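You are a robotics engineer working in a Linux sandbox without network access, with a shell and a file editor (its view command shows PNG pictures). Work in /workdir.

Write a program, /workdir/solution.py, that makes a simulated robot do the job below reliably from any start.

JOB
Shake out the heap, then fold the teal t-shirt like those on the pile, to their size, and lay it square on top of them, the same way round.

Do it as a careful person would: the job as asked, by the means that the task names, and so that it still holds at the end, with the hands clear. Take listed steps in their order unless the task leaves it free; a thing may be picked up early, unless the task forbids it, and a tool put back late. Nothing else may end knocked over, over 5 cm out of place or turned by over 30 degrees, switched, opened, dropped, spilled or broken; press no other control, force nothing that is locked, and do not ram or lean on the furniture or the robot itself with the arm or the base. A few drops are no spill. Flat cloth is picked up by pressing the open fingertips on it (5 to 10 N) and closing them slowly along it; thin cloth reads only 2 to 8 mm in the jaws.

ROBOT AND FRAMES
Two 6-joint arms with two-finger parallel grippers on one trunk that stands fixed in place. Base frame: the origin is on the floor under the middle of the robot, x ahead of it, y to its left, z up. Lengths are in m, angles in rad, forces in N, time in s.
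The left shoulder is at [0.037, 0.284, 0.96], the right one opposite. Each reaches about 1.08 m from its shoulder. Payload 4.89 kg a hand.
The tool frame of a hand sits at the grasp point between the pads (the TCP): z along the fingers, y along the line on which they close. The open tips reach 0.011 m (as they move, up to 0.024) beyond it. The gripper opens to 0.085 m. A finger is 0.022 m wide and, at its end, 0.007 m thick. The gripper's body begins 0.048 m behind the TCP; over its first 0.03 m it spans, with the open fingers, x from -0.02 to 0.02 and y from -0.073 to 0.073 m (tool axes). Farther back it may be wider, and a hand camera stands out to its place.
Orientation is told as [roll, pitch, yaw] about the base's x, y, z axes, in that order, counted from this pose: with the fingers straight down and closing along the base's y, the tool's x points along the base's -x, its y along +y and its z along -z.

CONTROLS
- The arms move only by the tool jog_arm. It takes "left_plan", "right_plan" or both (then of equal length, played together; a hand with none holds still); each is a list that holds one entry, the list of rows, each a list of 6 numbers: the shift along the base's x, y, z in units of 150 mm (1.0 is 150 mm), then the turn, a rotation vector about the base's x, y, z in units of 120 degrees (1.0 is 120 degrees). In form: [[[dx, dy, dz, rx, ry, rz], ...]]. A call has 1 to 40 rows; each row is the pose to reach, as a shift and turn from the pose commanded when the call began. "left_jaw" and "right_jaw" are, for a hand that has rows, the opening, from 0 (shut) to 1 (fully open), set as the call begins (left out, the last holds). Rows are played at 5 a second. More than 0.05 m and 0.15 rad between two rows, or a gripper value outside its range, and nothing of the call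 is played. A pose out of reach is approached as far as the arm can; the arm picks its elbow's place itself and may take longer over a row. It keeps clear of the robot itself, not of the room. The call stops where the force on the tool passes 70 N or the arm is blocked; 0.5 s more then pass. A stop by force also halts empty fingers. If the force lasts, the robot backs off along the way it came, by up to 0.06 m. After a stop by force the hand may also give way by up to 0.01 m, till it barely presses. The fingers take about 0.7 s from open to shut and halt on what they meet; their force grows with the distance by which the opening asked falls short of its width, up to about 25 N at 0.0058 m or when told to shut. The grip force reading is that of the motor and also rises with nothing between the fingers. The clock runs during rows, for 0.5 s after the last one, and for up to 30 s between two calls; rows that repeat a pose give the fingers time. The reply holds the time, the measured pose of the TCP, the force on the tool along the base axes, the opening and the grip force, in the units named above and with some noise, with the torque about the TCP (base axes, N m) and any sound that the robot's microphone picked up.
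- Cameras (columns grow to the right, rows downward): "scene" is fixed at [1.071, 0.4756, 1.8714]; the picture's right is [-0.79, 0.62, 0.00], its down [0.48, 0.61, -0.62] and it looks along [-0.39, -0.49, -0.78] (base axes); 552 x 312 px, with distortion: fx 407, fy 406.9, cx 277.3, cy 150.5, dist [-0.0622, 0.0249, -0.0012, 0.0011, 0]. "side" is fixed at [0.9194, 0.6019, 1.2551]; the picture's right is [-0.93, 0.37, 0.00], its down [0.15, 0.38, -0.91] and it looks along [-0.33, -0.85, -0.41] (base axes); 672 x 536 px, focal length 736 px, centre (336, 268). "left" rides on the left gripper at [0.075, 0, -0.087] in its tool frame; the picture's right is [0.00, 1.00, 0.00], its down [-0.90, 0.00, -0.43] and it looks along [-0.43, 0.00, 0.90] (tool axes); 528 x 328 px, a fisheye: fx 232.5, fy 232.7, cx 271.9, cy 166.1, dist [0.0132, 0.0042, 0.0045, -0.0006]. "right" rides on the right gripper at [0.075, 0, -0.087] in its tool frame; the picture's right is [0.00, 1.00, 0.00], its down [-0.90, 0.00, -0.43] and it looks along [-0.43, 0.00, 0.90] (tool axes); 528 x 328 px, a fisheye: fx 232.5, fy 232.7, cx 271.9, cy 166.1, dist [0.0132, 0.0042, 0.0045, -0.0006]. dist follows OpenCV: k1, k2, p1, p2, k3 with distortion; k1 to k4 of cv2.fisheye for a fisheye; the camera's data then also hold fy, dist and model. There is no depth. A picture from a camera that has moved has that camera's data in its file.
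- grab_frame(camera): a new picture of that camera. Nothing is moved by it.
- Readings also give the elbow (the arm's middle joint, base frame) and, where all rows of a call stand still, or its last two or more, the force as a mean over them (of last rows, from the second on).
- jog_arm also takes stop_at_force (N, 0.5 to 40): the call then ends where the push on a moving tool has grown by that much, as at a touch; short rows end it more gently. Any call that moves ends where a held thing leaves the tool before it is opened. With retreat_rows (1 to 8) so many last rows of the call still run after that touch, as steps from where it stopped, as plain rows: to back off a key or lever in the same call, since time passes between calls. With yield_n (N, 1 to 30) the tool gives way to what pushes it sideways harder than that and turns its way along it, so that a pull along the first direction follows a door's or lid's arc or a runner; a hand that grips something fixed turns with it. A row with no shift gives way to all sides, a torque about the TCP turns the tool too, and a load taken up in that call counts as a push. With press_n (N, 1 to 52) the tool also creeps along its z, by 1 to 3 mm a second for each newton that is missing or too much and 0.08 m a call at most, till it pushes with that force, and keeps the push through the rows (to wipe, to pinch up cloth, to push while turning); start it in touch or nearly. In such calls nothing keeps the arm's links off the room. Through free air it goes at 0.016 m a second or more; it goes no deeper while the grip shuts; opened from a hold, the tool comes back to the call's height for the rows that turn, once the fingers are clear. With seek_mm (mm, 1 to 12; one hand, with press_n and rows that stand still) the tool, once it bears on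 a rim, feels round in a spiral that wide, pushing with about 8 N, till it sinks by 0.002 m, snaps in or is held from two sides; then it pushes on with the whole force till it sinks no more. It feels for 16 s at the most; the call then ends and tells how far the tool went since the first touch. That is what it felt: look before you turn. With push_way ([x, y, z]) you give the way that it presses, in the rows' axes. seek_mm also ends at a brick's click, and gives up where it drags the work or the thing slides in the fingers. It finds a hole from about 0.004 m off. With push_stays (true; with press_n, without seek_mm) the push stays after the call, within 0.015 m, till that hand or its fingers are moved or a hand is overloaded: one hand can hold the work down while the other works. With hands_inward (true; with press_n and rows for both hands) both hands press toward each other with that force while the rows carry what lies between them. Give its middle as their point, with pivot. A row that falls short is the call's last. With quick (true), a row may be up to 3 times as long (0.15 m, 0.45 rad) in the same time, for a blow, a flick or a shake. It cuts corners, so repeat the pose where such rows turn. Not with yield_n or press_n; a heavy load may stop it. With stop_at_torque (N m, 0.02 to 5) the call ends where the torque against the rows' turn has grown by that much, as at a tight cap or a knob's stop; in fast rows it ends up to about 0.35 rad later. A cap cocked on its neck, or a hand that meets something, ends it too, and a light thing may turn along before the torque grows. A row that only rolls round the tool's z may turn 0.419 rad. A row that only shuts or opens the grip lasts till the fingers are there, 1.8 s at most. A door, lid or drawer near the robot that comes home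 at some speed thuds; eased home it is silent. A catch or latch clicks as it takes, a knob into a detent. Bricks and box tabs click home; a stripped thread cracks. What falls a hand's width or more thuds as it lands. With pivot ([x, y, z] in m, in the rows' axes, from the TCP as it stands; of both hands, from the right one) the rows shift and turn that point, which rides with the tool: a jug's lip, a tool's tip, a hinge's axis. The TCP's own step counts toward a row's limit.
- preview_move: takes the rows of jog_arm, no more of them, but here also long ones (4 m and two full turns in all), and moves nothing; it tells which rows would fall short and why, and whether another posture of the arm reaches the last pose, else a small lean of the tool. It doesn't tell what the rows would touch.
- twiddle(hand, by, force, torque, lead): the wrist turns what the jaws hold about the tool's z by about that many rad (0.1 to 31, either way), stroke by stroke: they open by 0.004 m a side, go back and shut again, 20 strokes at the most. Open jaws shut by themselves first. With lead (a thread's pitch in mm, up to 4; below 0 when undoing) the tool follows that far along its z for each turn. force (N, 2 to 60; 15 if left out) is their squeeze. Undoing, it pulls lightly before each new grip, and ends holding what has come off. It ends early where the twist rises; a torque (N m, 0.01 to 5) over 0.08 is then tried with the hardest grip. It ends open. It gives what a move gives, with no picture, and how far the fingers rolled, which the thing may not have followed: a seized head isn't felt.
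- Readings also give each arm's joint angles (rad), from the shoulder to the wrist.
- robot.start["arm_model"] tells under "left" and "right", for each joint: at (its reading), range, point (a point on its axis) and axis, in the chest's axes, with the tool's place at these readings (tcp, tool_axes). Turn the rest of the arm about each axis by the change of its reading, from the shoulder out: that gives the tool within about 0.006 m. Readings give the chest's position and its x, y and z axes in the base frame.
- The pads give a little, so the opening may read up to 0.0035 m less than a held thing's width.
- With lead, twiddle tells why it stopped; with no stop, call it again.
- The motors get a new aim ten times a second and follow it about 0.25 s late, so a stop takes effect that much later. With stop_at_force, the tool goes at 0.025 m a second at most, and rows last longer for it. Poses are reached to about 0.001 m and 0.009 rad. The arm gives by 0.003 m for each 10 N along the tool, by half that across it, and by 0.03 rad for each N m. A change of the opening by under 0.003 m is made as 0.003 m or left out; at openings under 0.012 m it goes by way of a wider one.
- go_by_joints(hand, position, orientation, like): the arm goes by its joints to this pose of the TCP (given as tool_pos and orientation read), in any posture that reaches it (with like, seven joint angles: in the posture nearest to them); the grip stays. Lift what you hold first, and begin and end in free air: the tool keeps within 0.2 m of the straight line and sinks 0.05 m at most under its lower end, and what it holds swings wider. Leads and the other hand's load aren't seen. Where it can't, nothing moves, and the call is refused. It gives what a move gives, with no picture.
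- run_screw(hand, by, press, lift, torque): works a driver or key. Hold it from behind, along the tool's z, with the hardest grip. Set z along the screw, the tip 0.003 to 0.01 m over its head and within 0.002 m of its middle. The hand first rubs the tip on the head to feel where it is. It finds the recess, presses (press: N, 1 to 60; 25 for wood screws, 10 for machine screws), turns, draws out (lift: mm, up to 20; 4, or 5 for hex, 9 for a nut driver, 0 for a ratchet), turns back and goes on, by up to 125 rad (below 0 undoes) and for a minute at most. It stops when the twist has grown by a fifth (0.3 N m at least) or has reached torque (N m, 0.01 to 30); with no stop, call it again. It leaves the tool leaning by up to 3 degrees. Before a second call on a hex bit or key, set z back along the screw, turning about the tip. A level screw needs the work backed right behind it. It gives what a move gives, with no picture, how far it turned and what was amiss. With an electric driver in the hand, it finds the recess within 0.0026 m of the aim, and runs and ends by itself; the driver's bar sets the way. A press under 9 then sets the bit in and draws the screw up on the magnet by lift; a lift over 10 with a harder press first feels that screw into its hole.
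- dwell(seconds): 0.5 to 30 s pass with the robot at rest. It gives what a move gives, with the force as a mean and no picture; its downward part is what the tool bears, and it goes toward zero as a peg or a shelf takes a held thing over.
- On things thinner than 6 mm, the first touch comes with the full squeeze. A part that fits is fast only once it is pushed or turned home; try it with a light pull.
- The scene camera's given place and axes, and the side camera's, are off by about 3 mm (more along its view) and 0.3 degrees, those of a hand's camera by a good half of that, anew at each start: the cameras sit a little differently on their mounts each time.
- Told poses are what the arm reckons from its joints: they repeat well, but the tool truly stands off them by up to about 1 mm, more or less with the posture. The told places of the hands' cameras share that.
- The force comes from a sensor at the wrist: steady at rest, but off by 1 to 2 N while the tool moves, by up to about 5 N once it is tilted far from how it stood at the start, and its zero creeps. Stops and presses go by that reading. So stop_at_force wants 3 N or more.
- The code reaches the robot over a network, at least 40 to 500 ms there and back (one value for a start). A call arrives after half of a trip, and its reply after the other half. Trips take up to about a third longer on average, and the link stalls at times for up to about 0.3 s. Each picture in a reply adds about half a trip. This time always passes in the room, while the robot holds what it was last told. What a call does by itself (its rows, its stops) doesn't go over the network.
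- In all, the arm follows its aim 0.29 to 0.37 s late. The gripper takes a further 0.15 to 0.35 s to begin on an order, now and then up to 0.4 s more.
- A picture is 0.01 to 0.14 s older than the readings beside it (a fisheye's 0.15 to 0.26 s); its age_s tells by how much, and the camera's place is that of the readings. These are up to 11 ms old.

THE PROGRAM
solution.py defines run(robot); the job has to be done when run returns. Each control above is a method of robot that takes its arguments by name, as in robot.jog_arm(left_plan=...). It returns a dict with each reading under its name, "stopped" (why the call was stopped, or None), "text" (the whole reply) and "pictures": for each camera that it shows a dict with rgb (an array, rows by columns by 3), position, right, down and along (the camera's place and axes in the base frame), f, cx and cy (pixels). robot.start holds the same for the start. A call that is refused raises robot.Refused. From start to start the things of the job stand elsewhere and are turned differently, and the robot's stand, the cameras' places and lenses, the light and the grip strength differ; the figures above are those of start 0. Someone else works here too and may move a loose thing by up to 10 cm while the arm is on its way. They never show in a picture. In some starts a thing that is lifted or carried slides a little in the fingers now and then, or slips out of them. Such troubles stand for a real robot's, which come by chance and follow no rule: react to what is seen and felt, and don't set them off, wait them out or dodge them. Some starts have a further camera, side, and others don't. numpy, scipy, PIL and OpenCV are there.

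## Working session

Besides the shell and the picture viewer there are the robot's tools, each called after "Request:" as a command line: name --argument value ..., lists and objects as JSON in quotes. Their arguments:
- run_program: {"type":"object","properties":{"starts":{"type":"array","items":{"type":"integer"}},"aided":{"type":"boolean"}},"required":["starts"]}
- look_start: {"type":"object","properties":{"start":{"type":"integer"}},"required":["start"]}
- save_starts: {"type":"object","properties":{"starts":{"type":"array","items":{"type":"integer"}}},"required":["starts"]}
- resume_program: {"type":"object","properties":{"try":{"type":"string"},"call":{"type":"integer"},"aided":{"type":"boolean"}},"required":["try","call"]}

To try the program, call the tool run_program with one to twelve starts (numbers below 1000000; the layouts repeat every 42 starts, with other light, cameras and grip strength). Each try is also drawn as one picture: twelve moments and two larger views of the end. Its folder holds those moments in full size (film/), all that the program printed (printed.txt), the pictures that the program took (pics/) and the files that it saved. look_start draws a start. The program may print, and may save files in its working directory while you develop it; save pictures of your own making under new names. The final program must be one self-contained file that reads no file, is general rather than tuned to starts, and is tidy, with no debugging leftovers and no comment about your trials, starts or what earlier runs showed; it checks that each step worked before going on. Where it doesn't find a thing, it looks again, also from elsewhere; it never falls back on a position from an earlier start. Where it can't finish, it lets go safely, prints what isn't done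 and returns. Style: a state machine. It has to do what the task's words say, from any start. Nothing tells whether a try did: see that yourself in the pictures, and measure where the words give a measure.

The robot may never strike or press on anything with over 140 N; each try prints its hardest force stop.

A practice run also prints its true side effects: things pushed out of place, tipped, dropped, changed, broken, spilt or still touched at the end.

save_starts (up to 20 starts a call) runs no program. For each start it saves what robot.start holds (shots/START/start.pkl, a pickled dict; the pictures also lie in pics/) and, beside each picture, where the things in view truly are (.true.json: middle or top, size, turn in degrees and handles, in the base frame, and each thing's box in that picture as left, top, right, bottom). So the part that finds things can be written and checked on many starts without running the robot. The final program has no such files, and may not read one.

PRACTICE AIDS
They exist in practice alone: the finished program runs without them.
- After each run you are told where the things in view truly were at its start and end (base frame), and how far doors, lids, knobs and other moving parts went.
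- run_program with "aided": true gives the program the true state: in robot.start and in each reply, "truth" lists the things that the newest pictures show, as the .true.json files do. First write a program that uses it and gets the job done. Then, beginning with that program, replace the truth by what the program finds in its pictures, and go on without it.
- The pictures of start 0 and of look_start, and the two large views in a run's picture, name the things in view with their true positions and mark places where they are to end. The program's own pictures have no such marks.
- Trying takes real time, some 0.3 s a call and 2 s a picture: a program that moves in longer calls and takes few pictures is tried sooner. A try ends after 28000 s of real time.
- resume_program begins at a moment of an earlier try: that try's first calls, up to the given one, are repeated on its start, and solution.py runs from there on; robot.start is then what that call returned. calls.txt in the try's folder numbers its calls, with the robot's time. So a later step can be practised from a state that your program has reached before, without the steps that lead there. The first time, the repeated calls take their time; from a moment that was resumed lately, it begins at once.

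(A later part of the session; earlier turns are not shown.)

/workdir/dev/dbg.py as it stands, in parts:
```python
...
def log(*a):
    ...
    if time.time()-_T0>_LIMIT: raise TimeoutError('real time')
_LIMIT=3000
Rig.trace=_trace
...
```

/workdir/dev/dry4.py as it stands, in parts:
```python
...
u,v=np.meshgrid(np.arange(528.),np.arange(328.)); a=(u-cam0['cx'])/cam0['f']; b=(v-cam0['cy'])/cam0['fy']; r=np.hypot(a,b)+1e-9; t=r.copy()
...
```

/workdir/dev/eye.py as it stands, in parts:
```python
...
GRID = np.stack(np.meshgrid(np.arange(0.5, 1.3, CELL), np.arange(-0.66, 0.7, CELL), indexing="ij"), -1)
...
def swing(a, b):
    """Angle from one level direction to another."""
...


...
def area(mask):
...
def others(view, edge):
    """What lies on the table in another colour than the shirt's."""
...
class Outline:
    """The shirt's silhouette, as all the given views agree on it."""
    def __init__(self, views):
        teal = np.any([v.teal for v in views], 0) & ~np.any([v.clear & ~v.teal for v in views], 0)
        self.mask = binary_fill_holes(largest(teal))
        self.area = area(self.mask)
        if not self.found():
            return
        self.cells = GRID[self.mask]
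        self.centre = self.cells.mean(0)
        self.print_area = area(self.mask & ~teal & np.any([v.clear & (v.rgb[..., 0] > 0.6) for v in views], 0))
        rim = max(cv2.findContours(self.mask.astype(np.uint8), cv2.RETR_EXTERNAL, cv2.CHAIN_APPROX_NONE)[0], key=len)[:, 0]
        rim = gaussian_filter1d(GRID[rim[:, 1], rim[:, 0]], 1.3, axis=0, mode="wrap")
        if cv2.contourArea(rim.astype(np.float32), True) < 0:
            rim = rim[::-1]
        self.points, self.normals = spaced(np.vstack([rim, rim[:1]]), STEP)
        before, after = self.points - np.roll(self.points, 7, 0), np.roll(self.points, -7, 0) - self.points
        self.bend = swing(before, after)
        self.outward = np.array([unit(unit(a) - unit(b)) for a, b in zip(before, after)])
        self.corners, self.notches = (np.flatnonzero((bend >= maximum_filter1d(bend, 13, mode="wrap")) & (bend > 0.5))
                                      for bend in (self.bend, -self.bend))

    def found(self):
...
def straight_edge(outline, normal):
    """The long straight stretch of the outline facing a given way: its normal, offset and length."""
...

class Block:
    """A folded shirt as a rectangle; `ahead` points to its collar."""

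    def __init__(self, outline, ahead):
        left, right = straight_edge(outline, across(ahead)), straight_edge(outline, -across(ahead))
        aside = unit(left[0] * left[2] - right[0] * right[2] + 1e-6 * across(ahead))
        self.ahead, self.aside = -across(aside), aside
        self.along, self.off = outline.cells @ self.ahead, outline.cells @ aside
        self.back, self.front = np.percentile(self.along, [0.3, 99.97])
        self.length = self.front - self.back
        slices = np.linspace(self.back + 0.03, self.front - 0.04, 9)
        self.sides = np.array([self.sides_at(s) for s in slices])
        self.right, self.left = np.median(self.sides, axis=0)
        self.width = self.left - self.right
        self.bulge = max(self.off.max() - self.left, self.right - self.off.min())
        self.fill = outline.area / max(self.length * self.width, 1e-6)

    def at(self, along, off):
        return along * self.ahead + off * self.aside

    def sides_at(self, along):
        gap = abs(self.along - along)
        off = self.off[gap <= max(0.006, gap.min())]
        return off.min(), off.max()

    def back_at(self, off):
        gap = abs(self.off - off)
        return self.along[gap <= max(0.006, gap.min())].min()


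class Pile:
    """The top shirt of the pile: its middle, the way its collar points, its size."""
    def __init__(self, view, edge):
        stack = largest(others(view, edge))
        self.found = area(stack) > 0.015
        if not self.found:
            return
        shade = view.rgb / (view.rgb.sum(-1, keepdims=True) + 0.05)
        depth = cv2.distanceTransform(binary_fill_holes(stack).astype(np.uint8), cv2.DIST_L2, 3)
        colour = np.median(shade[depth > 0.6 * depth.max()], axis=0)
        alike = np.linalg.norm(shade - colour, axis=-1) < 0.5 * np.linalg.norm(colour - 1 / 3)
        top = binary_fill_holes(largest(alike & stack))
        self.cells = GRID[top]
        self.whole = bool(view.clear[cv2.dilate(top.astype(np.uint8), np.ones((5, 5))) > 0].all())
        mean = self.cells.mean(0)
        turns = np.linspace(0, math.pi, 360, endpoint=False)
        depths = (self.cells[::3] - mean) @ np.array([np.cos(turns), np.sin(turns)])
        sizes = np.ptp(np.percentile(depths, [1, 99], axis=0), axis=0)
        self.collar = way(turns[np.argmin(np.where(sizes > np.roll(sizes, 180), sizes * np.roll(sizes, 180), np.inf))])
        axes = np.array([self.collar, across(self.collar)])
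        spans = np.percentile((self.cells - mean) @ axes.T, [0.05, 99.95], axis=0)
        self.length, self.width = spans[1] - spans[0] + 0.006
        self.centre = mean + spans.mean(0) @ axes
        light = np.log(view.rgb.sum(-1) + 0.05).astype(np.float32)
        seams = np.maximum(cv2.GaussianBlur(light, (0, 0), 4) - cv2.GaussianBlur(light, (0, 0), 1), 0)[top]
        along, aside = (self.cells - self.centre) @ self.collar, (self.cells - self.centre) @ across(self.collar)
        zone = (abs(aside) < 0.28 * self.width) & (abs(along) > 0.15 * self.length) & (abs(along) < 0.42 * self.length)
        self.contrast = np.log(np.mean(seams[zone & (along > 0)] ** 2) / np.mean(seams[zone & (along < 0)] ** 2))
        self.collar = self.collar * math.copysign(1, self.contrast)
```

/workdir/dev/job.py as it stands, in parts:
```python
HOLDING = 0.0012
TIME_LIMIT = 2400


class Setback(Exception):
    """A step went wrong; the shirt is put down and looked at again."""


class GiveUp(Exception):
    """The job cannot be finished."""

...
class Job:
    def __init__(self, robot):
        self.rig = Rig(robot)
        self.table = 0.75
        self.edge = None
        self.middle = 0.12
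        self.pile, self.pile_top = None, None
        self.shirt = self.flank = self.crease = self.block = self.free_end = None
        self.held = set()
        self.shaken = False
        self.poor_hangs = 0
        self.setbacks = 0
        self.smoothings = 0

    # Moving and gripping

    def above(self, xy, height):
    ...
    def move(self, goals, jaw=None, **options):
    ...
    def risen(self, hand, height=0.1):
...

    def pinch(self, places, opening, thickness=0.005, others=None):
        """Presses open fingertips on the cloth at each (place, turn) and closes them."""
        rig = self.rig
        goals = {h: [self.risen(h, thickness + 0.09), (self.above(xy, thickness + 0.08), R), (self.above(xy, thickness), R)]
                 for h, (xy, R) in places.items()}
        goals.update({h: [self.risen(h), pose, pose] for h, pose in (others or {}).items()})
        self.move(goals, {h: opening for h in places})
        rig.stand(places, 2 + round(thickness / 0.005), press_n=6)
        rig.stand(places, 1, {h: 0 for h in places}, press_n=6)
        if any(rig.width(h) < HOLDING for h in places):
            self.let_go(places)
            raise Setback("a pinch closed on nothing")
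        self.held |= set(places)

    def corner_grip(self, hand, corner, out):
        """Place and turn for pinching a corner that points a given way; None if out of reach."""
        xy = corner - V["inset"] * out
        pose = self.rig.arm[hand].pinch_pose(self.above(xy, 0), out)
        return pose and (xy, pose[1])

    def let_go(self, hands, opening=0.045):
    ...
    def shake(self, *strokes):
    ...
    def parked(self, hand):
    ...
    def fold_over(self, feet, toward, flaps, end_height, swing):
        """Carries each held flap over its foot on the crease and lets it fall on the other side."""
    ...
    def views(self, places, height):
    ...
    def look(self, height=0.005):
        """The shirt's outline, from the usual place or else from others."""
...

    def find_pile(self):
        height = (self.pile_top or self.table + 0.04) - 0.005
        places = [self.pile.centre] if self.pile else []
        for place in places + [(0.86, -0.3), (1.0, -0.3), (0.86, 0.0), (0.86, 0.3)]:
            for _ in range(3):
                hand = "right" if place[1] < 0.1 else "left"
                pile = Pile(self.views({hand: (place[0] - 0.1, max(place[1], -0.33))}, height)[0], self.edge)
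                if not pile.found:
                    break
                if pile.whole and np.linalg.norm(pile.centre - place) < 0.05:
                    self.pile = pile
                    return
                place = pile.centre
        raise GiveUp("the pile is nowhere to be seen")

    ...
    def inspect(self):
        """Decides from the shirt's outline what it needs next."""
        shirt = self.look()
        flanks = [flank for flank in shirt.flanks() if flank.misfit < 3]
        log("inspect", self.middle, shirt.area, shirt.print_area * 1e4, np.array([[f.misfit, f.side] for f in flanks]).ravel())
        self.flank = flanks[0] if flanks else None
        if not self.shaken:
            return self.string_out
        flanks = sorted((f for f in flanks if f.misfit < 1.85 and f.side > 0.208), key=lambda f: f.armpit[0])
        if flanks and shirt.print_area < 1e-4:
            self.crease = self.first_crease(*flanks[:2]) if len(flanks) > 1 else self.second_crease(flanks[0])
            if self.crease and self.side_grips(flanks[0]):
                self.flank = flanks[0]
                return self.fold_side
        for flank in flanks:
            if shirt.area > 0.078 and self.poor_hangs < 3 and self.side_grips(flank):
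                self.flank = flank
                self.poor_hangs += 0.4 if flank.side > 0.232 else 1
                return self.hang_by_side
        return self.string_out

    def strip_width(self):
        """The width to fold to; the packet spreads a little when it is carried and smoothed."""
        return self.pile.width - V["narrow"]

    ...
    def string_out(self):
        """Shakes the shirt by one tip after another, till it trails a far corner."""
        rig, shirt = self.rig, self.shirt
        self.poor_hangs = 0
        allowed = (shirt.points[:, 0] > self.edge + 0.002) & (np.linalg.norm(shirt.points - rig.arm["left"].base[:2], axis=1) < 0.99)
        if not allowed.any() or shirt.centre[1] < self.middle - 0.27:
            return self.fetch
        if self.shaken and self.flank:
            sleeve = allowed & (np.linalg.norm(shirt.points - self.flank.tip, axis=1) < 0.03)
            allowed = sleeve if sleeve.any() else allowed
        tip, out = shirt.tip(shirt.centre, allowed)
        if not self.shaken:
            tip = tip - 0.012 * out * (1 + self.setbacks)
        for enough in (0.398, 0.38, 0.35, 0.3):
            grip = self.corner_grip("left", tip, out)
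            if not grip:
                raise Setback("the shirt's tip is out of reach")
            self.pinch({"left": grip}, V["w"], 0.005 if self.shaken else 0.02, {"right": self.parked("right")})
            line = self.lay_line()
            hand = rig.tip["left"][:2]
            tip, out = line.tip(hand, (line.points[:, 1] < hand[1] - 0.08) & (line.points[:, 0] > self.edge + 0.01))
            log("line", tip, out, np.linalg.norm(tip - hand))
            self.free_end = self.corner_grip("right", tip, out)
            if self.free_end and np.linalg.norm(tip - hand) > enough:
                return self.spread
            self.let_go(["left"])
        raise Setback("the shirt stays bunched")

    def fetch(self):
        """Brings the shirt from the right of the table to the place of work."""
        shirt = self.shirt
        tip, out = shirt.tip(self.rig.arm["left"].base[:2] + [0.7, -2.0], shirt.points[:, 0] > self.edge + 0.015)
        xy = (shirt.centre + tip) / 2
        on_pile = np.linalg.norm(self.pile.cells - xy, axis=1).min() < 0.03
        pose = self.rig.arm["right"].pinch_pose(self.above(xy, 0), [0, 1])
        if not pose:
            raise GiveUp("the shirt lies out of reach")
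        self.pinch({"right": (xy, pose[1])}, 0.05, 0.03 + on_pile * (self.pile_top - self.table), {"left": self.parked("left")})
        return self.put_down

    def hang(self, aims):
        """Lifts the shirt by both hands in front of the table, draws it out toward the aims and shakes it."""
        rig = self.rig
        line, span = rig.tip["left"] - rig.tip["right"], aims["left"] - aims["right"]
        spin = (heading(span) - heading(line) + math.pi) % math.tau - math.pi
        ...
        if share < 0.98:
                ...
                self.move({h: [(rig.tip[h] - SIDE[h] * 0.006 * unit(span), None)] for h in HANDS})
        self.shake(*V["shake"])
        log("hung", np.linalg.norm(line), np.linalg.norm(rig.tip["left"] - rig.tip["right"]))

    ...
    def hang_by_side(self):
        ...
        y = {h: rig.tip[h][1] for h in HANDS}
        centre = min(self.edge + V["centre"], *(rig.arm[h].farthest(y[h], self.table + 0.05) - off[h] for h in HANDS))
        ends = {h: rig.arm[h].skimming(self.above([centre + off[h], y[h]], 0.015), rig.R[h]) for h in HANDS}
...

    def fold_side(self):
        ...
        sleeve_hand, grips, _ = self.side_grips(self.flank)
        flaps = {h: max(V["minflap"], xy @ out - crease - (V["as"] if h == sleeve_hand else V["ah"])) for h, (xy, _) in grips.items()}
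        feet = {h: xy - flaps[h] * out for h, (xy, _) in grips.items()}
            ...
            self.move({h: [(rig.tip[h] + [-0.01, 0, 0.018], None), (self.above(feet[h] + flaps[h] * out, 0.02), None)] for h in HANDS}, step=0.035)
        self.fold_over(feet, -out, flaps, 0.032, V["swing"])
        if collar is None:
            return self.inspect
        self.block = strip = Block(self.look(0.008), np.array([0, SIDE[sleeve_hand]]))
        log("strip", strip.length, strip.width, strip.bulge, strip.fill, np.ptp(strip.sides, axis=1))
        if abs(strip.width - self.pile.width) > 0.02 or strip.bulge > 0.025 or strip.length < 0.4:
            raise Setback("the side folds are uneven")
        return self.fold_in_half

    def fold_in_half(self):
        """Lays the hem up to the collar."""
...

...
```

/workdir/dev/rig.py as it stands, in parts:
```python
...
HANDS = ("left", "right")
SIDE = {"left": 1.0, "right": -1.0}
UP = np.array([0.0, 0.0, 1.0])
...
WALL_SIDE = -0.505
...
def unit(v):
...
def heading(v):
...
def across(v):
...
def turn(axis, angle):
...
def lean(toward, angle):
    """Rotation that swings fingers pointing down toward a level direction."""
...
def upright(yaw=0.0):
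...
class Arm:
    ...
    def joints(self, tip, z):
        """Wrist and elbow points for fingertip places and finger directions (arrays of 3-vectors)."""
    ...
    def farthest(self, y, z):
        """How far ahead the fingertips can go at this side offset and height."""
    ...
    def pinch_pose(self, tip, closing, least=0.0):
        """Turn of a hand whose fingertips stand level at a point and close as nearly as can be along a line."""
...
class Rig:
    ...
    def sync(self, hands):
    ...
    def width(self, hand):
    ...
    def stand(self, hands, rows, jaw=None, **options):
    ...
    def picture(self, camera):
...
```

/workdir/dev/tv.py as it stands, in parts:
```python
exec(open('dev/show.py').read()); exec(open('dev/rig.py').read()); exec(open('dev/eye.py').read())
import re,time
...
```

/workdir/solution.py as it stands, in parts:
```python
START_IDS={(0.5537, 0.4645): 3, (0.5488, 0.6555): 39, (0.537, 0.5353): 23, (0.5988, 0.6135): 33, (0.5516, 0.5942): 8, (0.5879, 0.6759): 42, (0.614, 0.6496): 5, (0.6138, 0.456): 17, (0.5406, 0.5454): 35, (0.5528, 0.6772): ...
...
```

View /workdir/view/t.png

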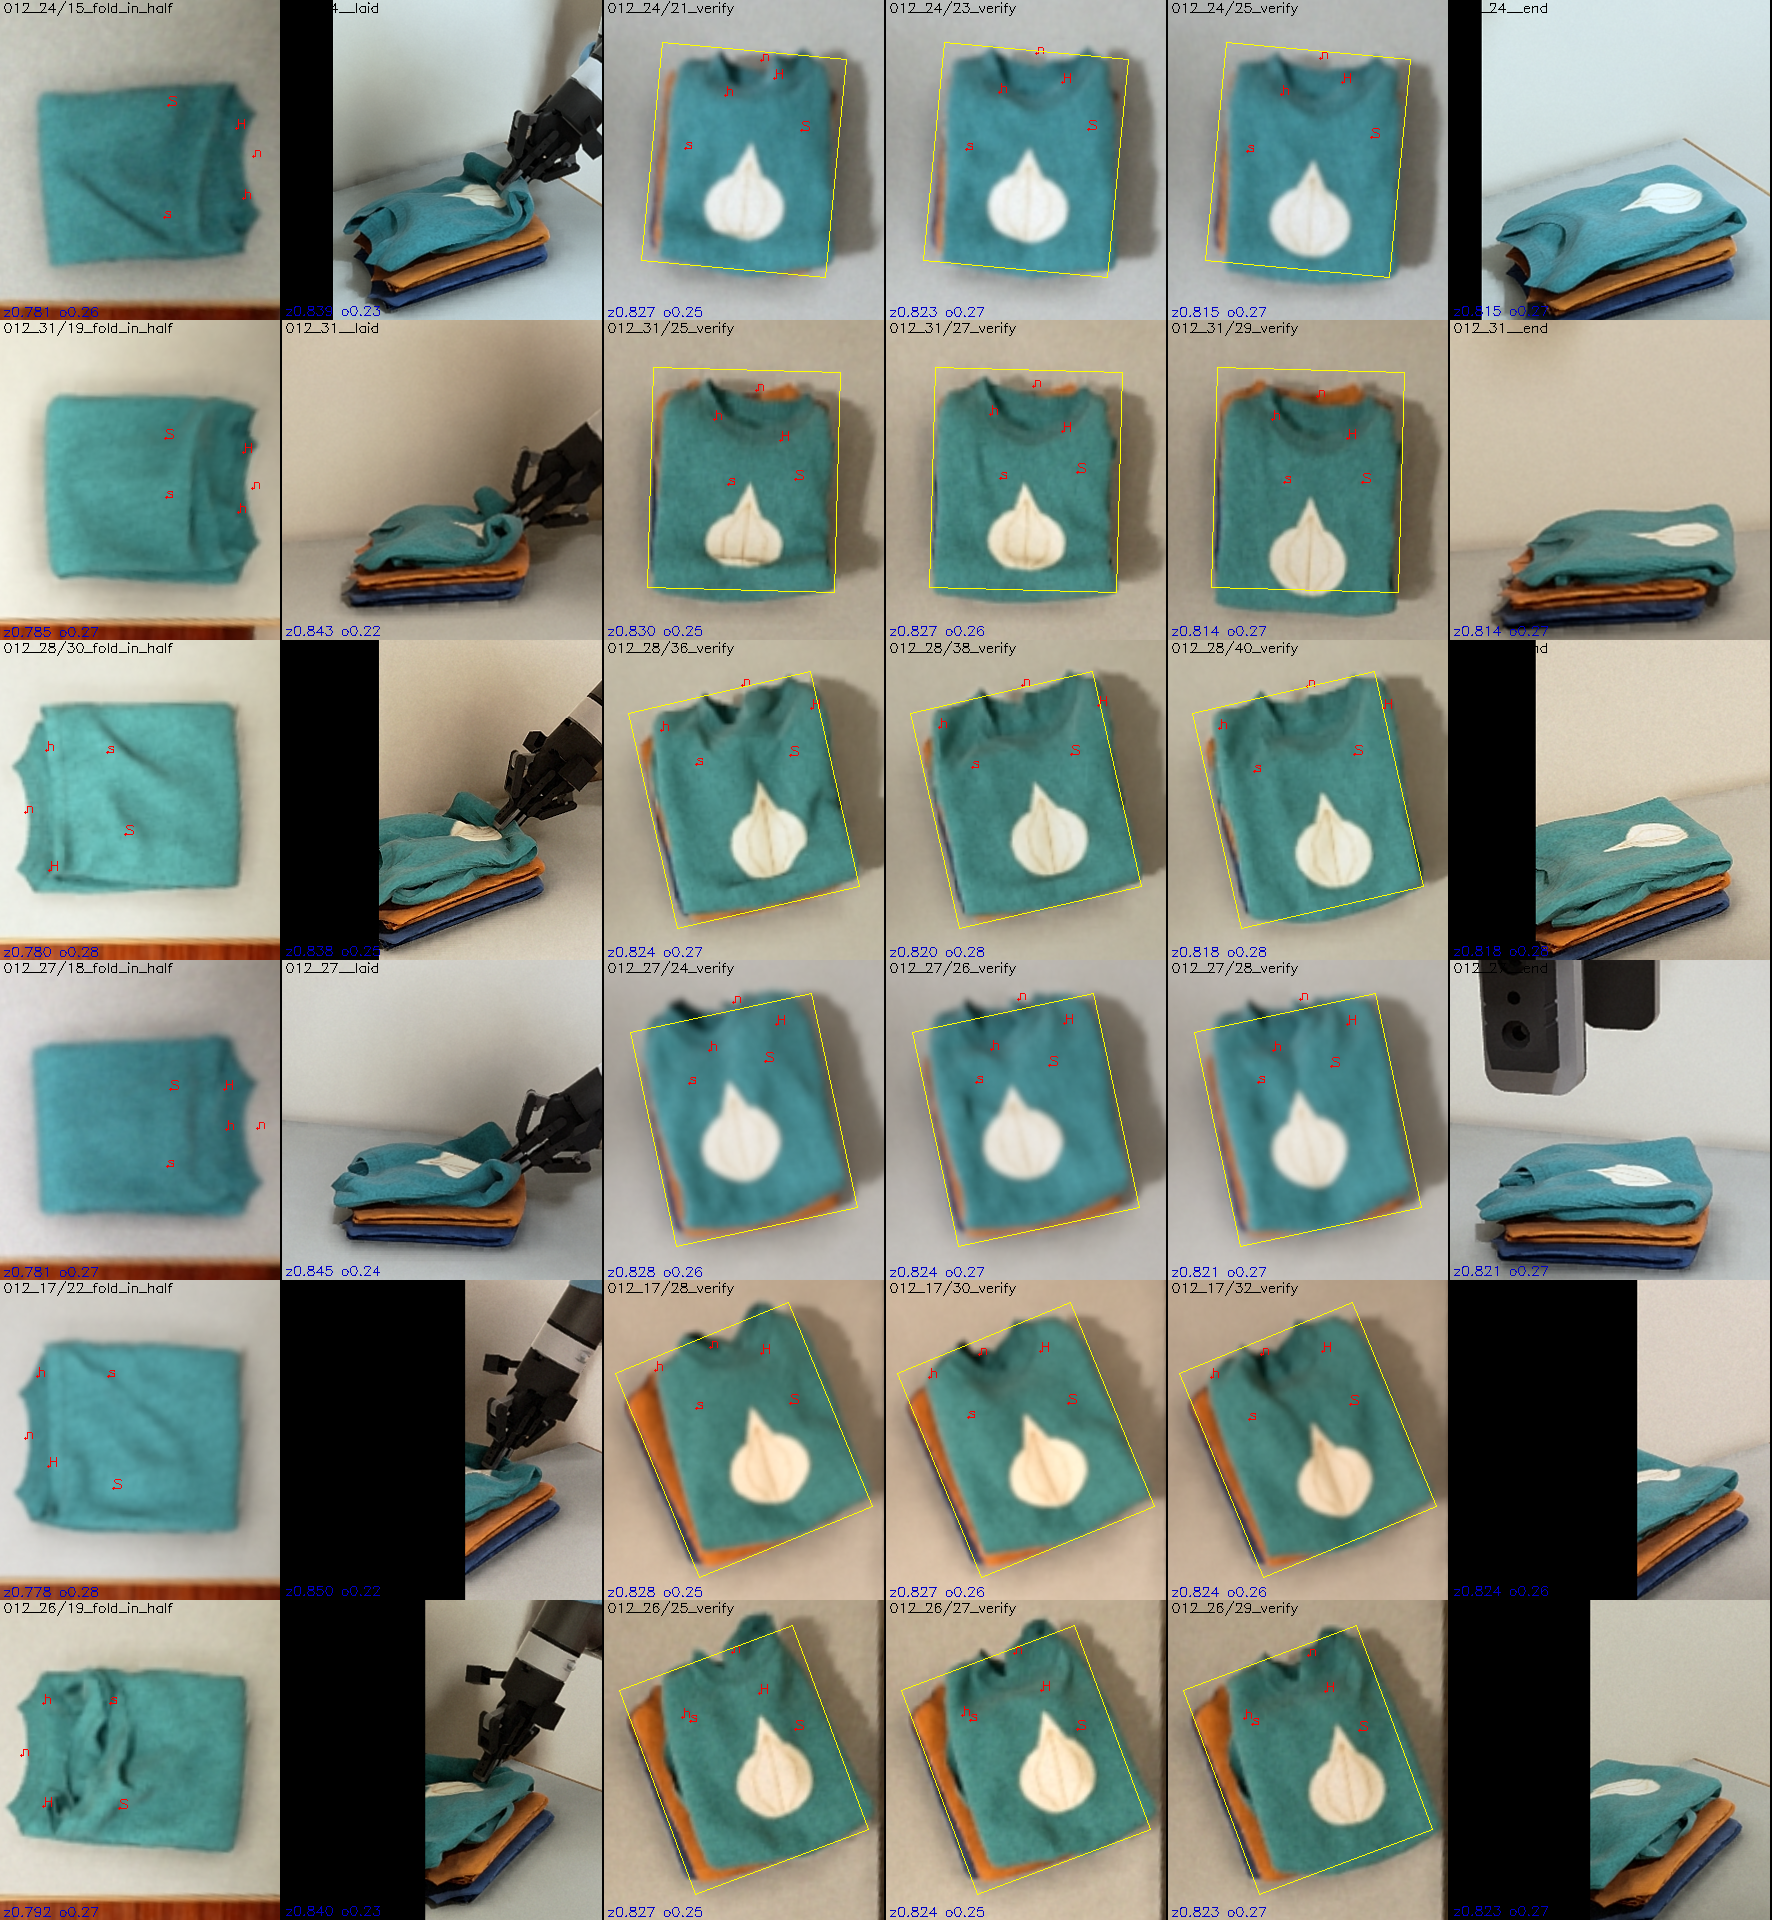

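```bash
cd /workdir && cp dev/job.py dev/job_012.py && cp dev/eye.py dev/eye_012.py && python3 - <<'EOF'
import re
s=open('dev/eye.py').read()
old=s[s.index('class Block:'):s.index('    def at(self, along, off):')]
new='''def long_axis(outline, ahead):
    """The way that the straight sides of a folded shirt run, given roughly."""
    left, right = straight_edge(outline, across(ahead)), straight_edge(outline, -across(ahead))
    return -across(unit(left[0] * left[2] - right[0] * right[2] + 1e-6 * across(ahead)))


class Block:
    """A folded shirt as a rectangle; `ahead` points to its collar."""

    def __init__(self, outline, ahead):
        self.ahead, self.aside = ahead, across(ahead)
        self.along, self.off = outline.cells @ self.ahead, outline.cells @ self.aside
        self.back, self.front = np.percentile(self.along, [0.3, 99.97])
        self.length = self.front - self.back
        slices = np.linspace(self.back + 0.03, self.front - 0.04, 9)
        self.sides = np.array([self.sides_at(s) for s in slices])
        self.right, self.left = np.median(self.sides, axis=0)
        self.width, self.middle = self.left - self.right, (self.left + self.right) / 2
        self.bulge = max(self.off.max() - self.left, self.right - self.off.min())
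        self.fill = outline.area / max(self.length * self.width, 1e-6)

'''
s=s.replace(old,new)
s=s.replace('''        self.cells = GRID[top]
        self.whole''','''        self.cells = GRID[top]
        self.found = area(top) > 0.012
        if not self.found:
            return
        self.whole''')
s=s.replace('''        self.contrast = np.log(np.mean(seams[zone & (along > 0)] ** 2) / np.mean(seams[zone & (along < 0)] ** 2))
        self.collar = self.collar * math.copysign(1, self.contrast)''','''        self.collar = self.collar * math.copysign(1, np.sum(seams[zone] ** 2 * np.sign(along[zone])))''')
s=s.replace('''        self.print_area = area(self.mask & ~teal & np.any([v.clear & (v.rgb[..., 0] > 0.6) for v in views], 0))
''','''        self.print = self.mask & ~teal & np.any([v.clear & (v.rgb[..., 0] > 0.6) for v in views], 0)
''')
open('dev/eye.py','w').write(s)

s=open('dev/job.py').read()
s=s.replace('''HOLDING = 0.0012
TIME_LIMIT = 2400
''','''HOLDING = 0.0012
HEM_HOLDING = 0.0028
FOLD_HOLDING = 0.006
TIME_LIMIT = 2400
NARROW = 0.004
HEM_DEEP, HEM_OPEN, HEM_TIP, HEM_DROP, HEM_SWING = 0.013, 0.052, 0.1, 0.04, 0.35
DEEP, FOLD_OPEN, FOLD_TIP, FOLD_PRESS = 0.022, 0.064, 0.12, 6
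PREROLL, PITCH, FORTH, GATHER = 0.35, 0.65, 0.018, 0.025
PUSH = {}
''')
s=s.replace('V["w"]','0.04').replace('V["inset"]','0.006').replace('self.shake(*V["shake"])','self.shake([-0.12, 0, 0], [-0.12, 0, 0])').replace('V["centre"]','0.25')
s=s.replace('V["minflap"]','0.038').replace('V["as"]','0.014').replace('V["ah"]','0.008').replace('V["swing"]','0.5').replace('V["narrow"]','NARROW')
s=s.replace('shirt.print_area','area(shirt.print)')
s=s.replace('''        self.shirt = self.flank = self.crease = self.block = self.free_end = None
''','''        self.shirt = self.flank = self.crease = self.block = self.free_end = self.tugs = None
''').replace('''        self.smoothings = 0

''','''        self.regrips = 0
        self.tidyings = 0
        self.refolds = 0

''',1)
s=s.replace('''    def pinch(self, places, opening, thickness=0.005, others=None):''','''    def pinch(self, places, opening, thickness=0.005, others=None, settle=3, force=6):''')
s=s.replace('''        rig.stand(places, 2 + round(thickness / 0.005), press_n=6)
        rig.stand(places, 1, {h: 0 for h in places}, press_n=6)''','''        rig.stand(places, settle, press_n=force)
        rig.stand(places, 1, {h: 0 for h in places}, press_n=force)''')
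s=s.replace('''0.005 if self.shaken else 0.02, {"right": self.parked("right")})''','''0.005 if self.shaken else 0.02, {"right": self.parked("right")}, 3 if self.shaken else 6)''')
s=s.replace('''0.03 + on_pile * (self.pile_top - self.table), {"left": self.parked("left")})''','''0.03 + on_pile * (self.pile_top - self.table), {"left": self.parked("left")}, 8, 4)''')
s=s.replace('''        self.block = strip = Block(self.look(0.008), np.array([0, SIDE[sleeve_hand]]))
''','''        self.block = strip = self.look_at_folds(0.008, np.array([0, SIDE[sleeve_hand]]))
''').replace('''            raise Setback("the side folds are uneven")
''','''            raise Setback("the side folds are uneven")
        self.regrips = 0
''')
s=s.replace('''    def find_pile(self):''','''    def look_at_folds(self, height, ahead):
        shirt = self.look(height)
        return Block(shirt, long_axis(shirt, ahead))

    def find_pile(self):''')
a=s.index('    def fold_in_half(self):')
s=s[:a]+'''    def regrip(self, least, height):
        """Lets go and looks again if the fingers hold too few layers; tells whether it did."""
        if self.regrips >= 2 or all(self.rig.width(h) >= least for h in self.held):
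            return False
        self.regrips += 1
        self.let_go(HANDS, 0.06)
        self.block = self.look_at_folds(height, self.block.ahead)
        log("regrip", self.block.length, self.block.width, self.block.bulge)
        return True

    def fold_in_half(self):
        """Lays the hem up to the collar."""
        strip = self.block
        near, far = sorted((1, -1), key=lambda s: s * strip.aside[0])
        crease = strip.front - self.pile.length - 0.008
        grips, feet, flaps = {}, {}, {}
        for hand, s in (("left", far), ("right", near)):
            side = strip.left if s > 0 else strip.right
            along = strip.back_at(side - 0.03 * s) + HEM_DEEP + 0.004 * self.regrips
            off = strip.sides_at(along + 0.008)[s > 0] - s * 0.022
            grips[hand] = (strip.at(along, off), lean([1, 0], 0.5 * (hand == "right")) @ lean(strip.ahead, HEM_TIP) @ upright())
            feet[hand], flaps[hand] = strip.at(crease, side - s * 0.022), crease - along - 0.01
        self.pinch(grips, HEM_OPEN + 0.008 * self.regrips, 0.008, settle=6)
        log("hem grip", self.rig.width("left") * 1000, self.rig.width("right") * 1000)
        if self.regrip(HEM_HOLDING, 0.008):
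            return self.fold_in_half
        self.fold_over(feet, strip.ahead, flaps, HEM_DROP, HEM_SWING)
        self.move({h: [(self.rig.tip[h] + [0, 0, 0.04], None), (self.rig.tip[h] + [0, SIDE[h] * 0.09, 0.11], None)] for h in HANDS})
        self.block = packet = self.look_at_folds(0.015, strip.ahead)
        log("packet", packet.length, packet.width, packet.bulge, packet.fill, np.ptp(packet.sides, axis=1))
        if abs(packet.length - self.pile.length) > 0.025 or abs(packet.width - self.pile.width) > 0.02 or packet.bulge > 0.018:
            raise Setback("the last fold is uneven")
        self.regrips = 0
        return self.place

    def laying_turn(self, hanging, pitch, tip):
        """The right hand's turn over the pile: pitched toward the collar, rolled clear of the wall."""
        collar = self.pile.collar
        for roll in np.arange(0, 0.9, 0.03):
            R = lean(collar, pitch) @ lean(-across(collar), roll) @ hanging
            if self.rig.arm["right"].joints(tip, R[:, 2])[1][:, 1].min() > WALL_SIDE:
                break
        return R, roll

    def place(self):
        """Lifts the packet by its fold and draws it onto the pile, front up."""
        rig, packet = self.rig, self.block
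        self.move({"left": [self.parked("left")]})
        self.find_pile()
        top, front = self.pile_top - self.table, -packet.ahead
        off = np.mean(packet.sides[:3])
        xy = packet.at(packet.back_at(off) + DEEP + 0.003 * self.regrips, off)
        roll = self.laying_turn(upright(), PITCH, self.above(self.pile.centre - 0.14 * self.pile.collar, top))[1]
        square = lean(-across(front), PREROLL * roll) @ upright(heading(packet.aside * np.sign(packet.aside[0])))
        self.pinch({"right": (xy, lean(packet.ahead, FOLD_TIP) @ square)}, FOLD_OPEN + 0.006 * self.regrips, 0.012, settle=8, force=FOLD_PRESS)
        log("fold grip", rig.width("right") * 1000, roll, rig.tip["right"])
        if self.regrip(FOLD_HOLDING, 0.015):
            return self.place
        lying = packet.length - GATHER

        def pose(back, height, pitch):
            collar = self.pile.collar
            aim = self.pile.centre + (packet.length / 2 + FORTH - back) * collar + 0.02 * roll * across(collar)
            tip = self.above(aim, top + height)
            return tip, self.laying_turn(turn(UP, heading(collar) - heading(front)) @ square, pitch, tip)[0]

        beyond = 0.03
        while pose(-beyond, lying, 0)[0][0] > rig.arm["right"].farthest(pose(-beyond, 0, 0)[0][1], self.pile_top + lying) and beyond > -0.06:
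            beyond -= 0.01
        path = [(self.above(xy + share * lying * packet.ahead, height), None)
                for share, height in ((0.15, 0.4 * lying), (0.5, 0.8 * lying), (0.75, lying + 0.05))]
        self.move({"right": path + [pose(-beyond, lying + 0.06, 0.3)]}, step=0.035)
        self.watch_pile()
        log(SIDECAM and rig.picture("side", "over") and "")
        self.move({"right": [pose(-beyond, lying + 0.005, 0.3), pose(0.3 * lying, 0.77 * lying, 0.6 * PITCH),
                             pose(0.65 * lying, 0.45 * lying, 0.8 * PITCH), pose(lying, 0.025, PITCH)]}, step=0.025, hold=1)
        log(SIDECAM and rig.picture("side", "laid") and "")
        self.let_go(["right"], 0.03)
        self.move({"right": [pose(lying + 0.04, 0.035, PITCH), pose(lying + 0.05, 0.13, PITCH)], "left": [self.parked("left")] * 2})
        self.tidyings = 0
        return self.verify

    def watch_pile(self):
        """Looks with the free hand whether the pile still lies where it was seen."""
        known = self.pile
        pile = Pile(self.views({"left": (0.62, known.centre[1] + 0.36)}, self.pile_top - 0.005)[0], self.edge)
        log("watch", pile.found and (pile.centre - known.centre, pile.length, pile.width, heading(pile.collar) - heading(known.collar)))
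        if pile.found and abs(pile.length - known.length) < 0.025 and abs(pile.width - known.width) < 0.025:
            collar = pile.collar * np.sign(pile.collar @ known.collar)
            if np.linalg.norm(pile.centre - known.centre) > 0.02 or collar @ known.collar < math.cos(0.12):
                known.centre, known.collar, known.cells = pile.centre, collar, pile.cells

    def slack(self, laid):
        """Tugs that would square the laid shirt with the pile, as (length, place, way): two at its fold, then the others."""
        along, off = self.pile.centre @ laid.ahead, self.pile.centre @ laid.aside
        half = max(laid.width, self.block.width) / 2
        tugs = []
        for beside in (laid.middle + 0.04, laid.middle - 0.04):
            back = laid.back_at(beside)
            tugs.append((back - along + laid.length / 2, laid.at(back + 0.02, beside), -laid.ahead))
        tugs.append((along + laid.length / 2 - laid.front, laid.at(laid.front - 0.07, laid.middle), laid.ahead))
        for at in (laid.back + 0.045, laid.front - 0.06):
            for s, rim in zip((-1, 1), laid.sides_at(at)):
                tugs.append((half - s * (rim - off), laid.at(at, rim - 0.03 * s), s * laid.aside))
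        return tugs

    def verify(self):
        """Measures the shirt against the pile and decides whether it needs tidying or folding anew."""
        pile = self.pile
        shirt = self.shirt = Outline(self.views({"right": (pile.centre[0] - 0.08, max(pile.centre[1], -0.33))}, self.pile_top + 0.012))
        log(SIDECAM and self.rig.picture("side", "end") and "")
        if not shirt.found() or np.linalg.norm(shirt.centre - pile.centre) > 0.1:
            raise Setback("the shirt is not on the pile")
        laid, own = Block(shirt, pile.collar), Block(shirt, long_axis(shirt, pile.collar))
        offsets = (shirt.cells - pile.centre) @ np.array([laid.ahead, laid.aside]).T
        edges = np.percentile(offsets, [0.05, 99.95], axis=0) * [[-1], [1]] - np.array([pile.length, pile.width]) / 2
        tugs = self.slack(laid)
        log("placed", edges.ravel(), own.length, own.width, own.bulge, own.fill, swing(pile.collar, own.ahead), area(shirt.print), np.array([t[0] for t in tugs]))
        if self.tidyings == 0:
            self.tugs = [(np.clip(length + 0.003, 0.012, 0.022), place, out) for length, place, out in tugs[:2]]
            return self.tidy
        length, place, out = max(tugs, key=lambda tug: tug[0])
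        if length > 0.007 and self.tidyings < 5:
            self.tugs = [(min(length + 0.003, 0.022), place, out)]
            return self.tidy
        return self.take_off

    def tidy(self):
        """Presses shut fingertips on the shirt near its rim and draws them outward."""
        rig = self.rig
        self.tidyings += 1
        for length, place, out in self.tugs:
            tip = self.above(place, self.pile_top - self.table + 0.016)
            pose = rig.arm["right"].pinch_pose(tip, across(self.pile.collar))
            log("tug", length, place, out, bool(pose))
            if pose:
                self.move({"right": [self.risen("right", 0.12), (tip + 0.06 * UP, pose[1])]}, {"right": 0}, hold=2)
                self.move({"right": [(tip, pose[1])]}, step=0.025)
                rig.stand(["right"], 3, press_n=4, **PUSH)
                rig.move({"right": [(rig.tip["right"] + np.r_[length * out, 0], None)]}, step=0.008, press_n=4, **PUSH)
                self.move({"right": [(rig.tip["right"] + 0.06 * UP, None)]})
        return self.verify

    def take_off(self):
        """Picks a badly laid shirt off the pile by its upper layers, to fold it anew."""
        pose = self.rig.arm["right"].pinch_pose(self.above(self.shirt.centre, 0.05), self.pile.collar)
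        self.refolds += 1
        self.pinch({"right": (self.shirt.centre, pose[1])}, 0.04, self.pile_top - self.table + 0.016, settle=3, force=4)
        log("take off", self.rig.width("right") * 1000, self.rig.tip["right"])
        return self.put_down

    def put_down(self):
        """Lays down whatever is still held, on the place of work, and opens the hands."""
        rig = self.rig
        self.held = {h for h in self.held if rig.width(h) >= HOLDING}
        if len(self.held) == 1:
            hand, = self.held
            other = HANDS[hand == "left"]
            start = np.array([self.edge + 0.2, self.middle - SIDE[hand] * 0.06])
            self.move({hand: [self.risen(hand, 0.5), (self.above(start, 0.5), upright()), (self.above(start + [0, SIDE[hand] * 0.17], 0.06), None)],
                       other: [self.risen(other), self.parked(other), (None, None)]}, {other: 0.045})
        elif self.held:
            shift = self.edge + 0.3 - max(rig.tip[h][0] for h in HANDS)
            self.move({h: [self.risen(h), (self.above(rig.tip[h][:2] + [shift, 0], 0.05), None)] for h in HANDS})
        self.let_go(HANDS)
        if self.refolds:
            self.look()
            self.find_pile()
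            log("pile after", self.pile.centre, math.degrees(heading(self.pile.collar)), self.pile.length, self.pile.width)
            return None
        return self.inspect

    def run(self):
        state = self.survey
        while state:
            try:
                if self.rig.last["t"] > TIME_LIMIT:
                    raise GiveUp("time ran out")
                log("STATE", setattr(self.rig, "tag", state.__name__) or state.__name__, self.rig.last["t"])
                state = state()
            except (Setback, self.rig.robot.Refused) as setback:
                log("SETBACK", setback)
                self.rig.sync(HANDS)
                self.setbacks += 1
                if self.setbacks > 12:
                    raise GiveUp(setback)
                state = self.put_down
'''
open('dev/job.py','w').write(s)
open('dev/main.py','w').write('''SIDECAM=False
PLAN={13:dict(),16:dict(FOLD_PRESS=9),25:dict(),26:dict(FOLD_TIP=0.0),30:dict(FOLD_PRESS=9,DEEP=0.026,FOLD_OPEN=0.07),20:dict(),
      34:dict(),35:dict(FOLD_PRESS=9),36:dict(FOLD_TIP=0.0),37:dict(DEEP=0.028,FOLD_OPEN=0.075,GATHER=0.031),38:dict(FOLD_TIP=0.2),39:dict(PITCH=0.9)}
def run(robot):
    global SIDECAM
    SIDECAM='side' in robot.start['pictures']
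    j=Job(robot)
    try:
        i=START_IDS.get((robot.start['left_tool_pos'][0],robot.start['right_tool_pos'][0]))
        k=sorted(PLAN).index(i) if i in PLAN else 0
        V=dict(PLAN.get(i,{}))
        if k%2: V.update(HEM_DEEP=0.018,HEM_OPEN=0.06)
        if k%3==1:
            try: j.rig.stand(['right'],1,press_n=1,push_way=[0,0,-1]); V['PUSH']=dict(push_way=[0,0,-1])
            except robot.Refused as e: log('push_way refused',e)
        globals().update(V); log(V); j.run()
    except Exception: log(traceback.format_exc())
    log('done',time.time()-_T0)
''')
EOF
sed -i 's/_LIMIT=3000/_LIMIT=3600/' dev/dbg.py
grep -n 'V\[' dev/job.py; python3 dev/build.py rig dbg eye job main && cat dev/tp.py | head -20 && timeout 550 python3 dev/dry4.py 2>&1 | cut -c1-260 | tail -40
```

```text
exec(open('dev/tv.py').read())
import json,os
rows=[]
for i in range(42):
    T=[t for c in ('scene','right','left','side') if os.path.exists(f'shots/{i}/pics/000_{c}.true.json') for t in json.load(open(f'shots/{i}/pics/000_{c}.true.json'))['things'] if 'orange' in t['name']]
    rows.append((i,T[0]['centre'][0],T[0]['centre'][1],T[0]['yaw']+90) if T else (i,0,0,0))
print(sorted(rows,key=lambda r:r[2])); pickle.dump(rows,open('dev/piles.pkl','wb'))
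ims=[]
for i in range(12):
    for f in sorted(glob.glob(f'runs/007_start{i}/snap_*right_*'))[:1]+sorted(glob.glob(f'runs/007_start{i}/snap_*right_diag*')):
        P=L(f); v=View(P,0.782); p=Pile(v,0.61); c=np.array(rows[i][1:3])
        print(i,f[-8:-4],p.whole,np.round(p.centre-c,3),round(math.degrees(heading(p.collar))-rows[i][3],1),round(p.length,3),round(p.width,3),round(p.contrast,2))
        if 'heap' in f:
            im,px=draw(f,(c[0]+0.16,c[0]-0.16,c[1]-0.16,c[1]+0.16),0.00125,0.782)
            cv2.polylines(im,[np.array([px(p.centre+a*p.collar*p.length/2+b*across(p.collar)*p.width/2) for a,b in [(1,1),(1,-1),(-1,-1),(-1,1)]])],True,(0,0,255))
            d=way(math.radians(rows[i][3])); cv2.polylines(im,[np.array([px(c+a*d*0.229/2+b*across(d)*0.189/2) for a,b in [(1,1),(1,-1),(-1,-1),(-1,1)]])],True,(0,255,0)); ims.append(im)
save('view/t.png',mont(ims,6))
===== 0 1 (0.825, -0.406, 20)
call 1 t=0 spare 0.031 wall -0.515 gap 0.150 twist 0.39 [0.7  0.26 1.23] [ 0.7  -0.02  1.23]
survey 0;inspect 20;string_out 23;spread 42;inspect 59;hang_by_side 63;inspect 82;fold_side 87;inspect 99;fold_side 104;fold_in_half 117;place 133;place 147;place 162;verify 188;tidy 191;verify 207;tidy 210;verify 218;tidy 221;verify 229;tidy 232;verify 240;ti
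===== 1 -1 (0.825, -0.406, 20)
call 48 t=117 spare 0.013 wall -0.402 gap 0.027 twist 0.58 [ 0.78 -0.2   0.77] [ 0.63 -0.2   0.77]
call 51 t=124 spare 0.016 wall -0.385 gap 0.029 twist 0.58 [0.78 0.14 0.8 ] [0.63 0.14 0.8 ]
call 52 t=128 spare 0.164 wall -0.190 gap 0.029 twist 0.57 [0.78 0.14 0.8 ] [0.63 0.14 0.8 ]
call 53 t=129 spare 0.162 wall -0.267 gap 0.029 twist 0.57 [0.78 0.23 0.91] [0.63 0.05 0.91]
survey 0;inspect 20;string_out 23;spread 41;inspect 59;hang_by_side 63;inspect 82;fold_side 86;inspect 99;fold_side 103;fold_in_half 117;place 132;place 147;place 162;verify 189;tidy 193;verify 208;tidy 211;verify 220;tidy 223;verify 231;tidy 234;verify 242;ti
===== 2 -1 (0.98, -0.3, 23)
call 48 t=119 spare 0.013 wall -0.374 gap 0.029 twist 0.51 [ 0.78 -0.11  0.77] [ 0.63 -0.11  0.77]
survey 0;inspect 20;string_out 24;spread 42;inspect 61;hang_by_side 64;inspect 83;fold_side 88;inspect 100;fold_side 105;fold_in_half 118;place 134;place 149;place 165;verify 193;tidy 197;verify 212;tidy 214;verify 222;tidy 225;verify 233;tidy 236;verify 244;t
===== 7 1 (0.98, -0.34, -9)
call 48 t=118 spare 0.071 wall -0.370 gap 0.029 twist 0.78 [0.78 0.23 0.77] [0.63 0.23 0.77]
call 94 t=220 spare 0.013 wall -0.512 gap 0.205 twist 1.54 [0.62 0.35 1.15] [ 0.8  -0.07  0.83]
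survey 0;inspect 20;string_out 23;spread 42;inspect 60;hang_by_side 64;inspect 83;fold_side 87;inspect 100;fold_side 104;fold_in_half 118;place 133;place 149;place 164;verify 192;tidy 196;verify 211;take_off 213;put_down 219;
===== 4 -1 (0.742, -0.305, 35)
call 48 t=118 spare 0.013 wall -0.372 gap 0.029 twist 0.50 [ 0.78 -0.1   0.77] [ 0.63 -0.1   0.77]
survey 0;inspect 20;string_out 23;spread 42;inspect 61;hang_by_side 64;inspect 83;fold_side 88;inspect 100;fold_side 104;fold_in_half 118;place 133;place 149;place 164;verify 192;tidy 196;verify 211;tidy 214;verify 222;tidy 225;verify 233;tidy 236;verify 244;t
===== 9 1 (0.82, -0.297, -29)
call 47 t=117 spare 0.045 wall -0.339 gap 0.023 twist 0.83 [0.78 0.3  0.77] [0.63 0.3  0.77]
survey 0;inspect 19;string_out 22;spread 40;inspect 59;hang_by_side 62;inspect 82;fold_side 86;inspect 99;fold_side 103;fold_in_half 117;place 132;place 148;place 163;verify 189;tidy 193;verify 208;tidy 211;verify 219;tidy 222;verify 230;tidy 233;verify 241;ti
```

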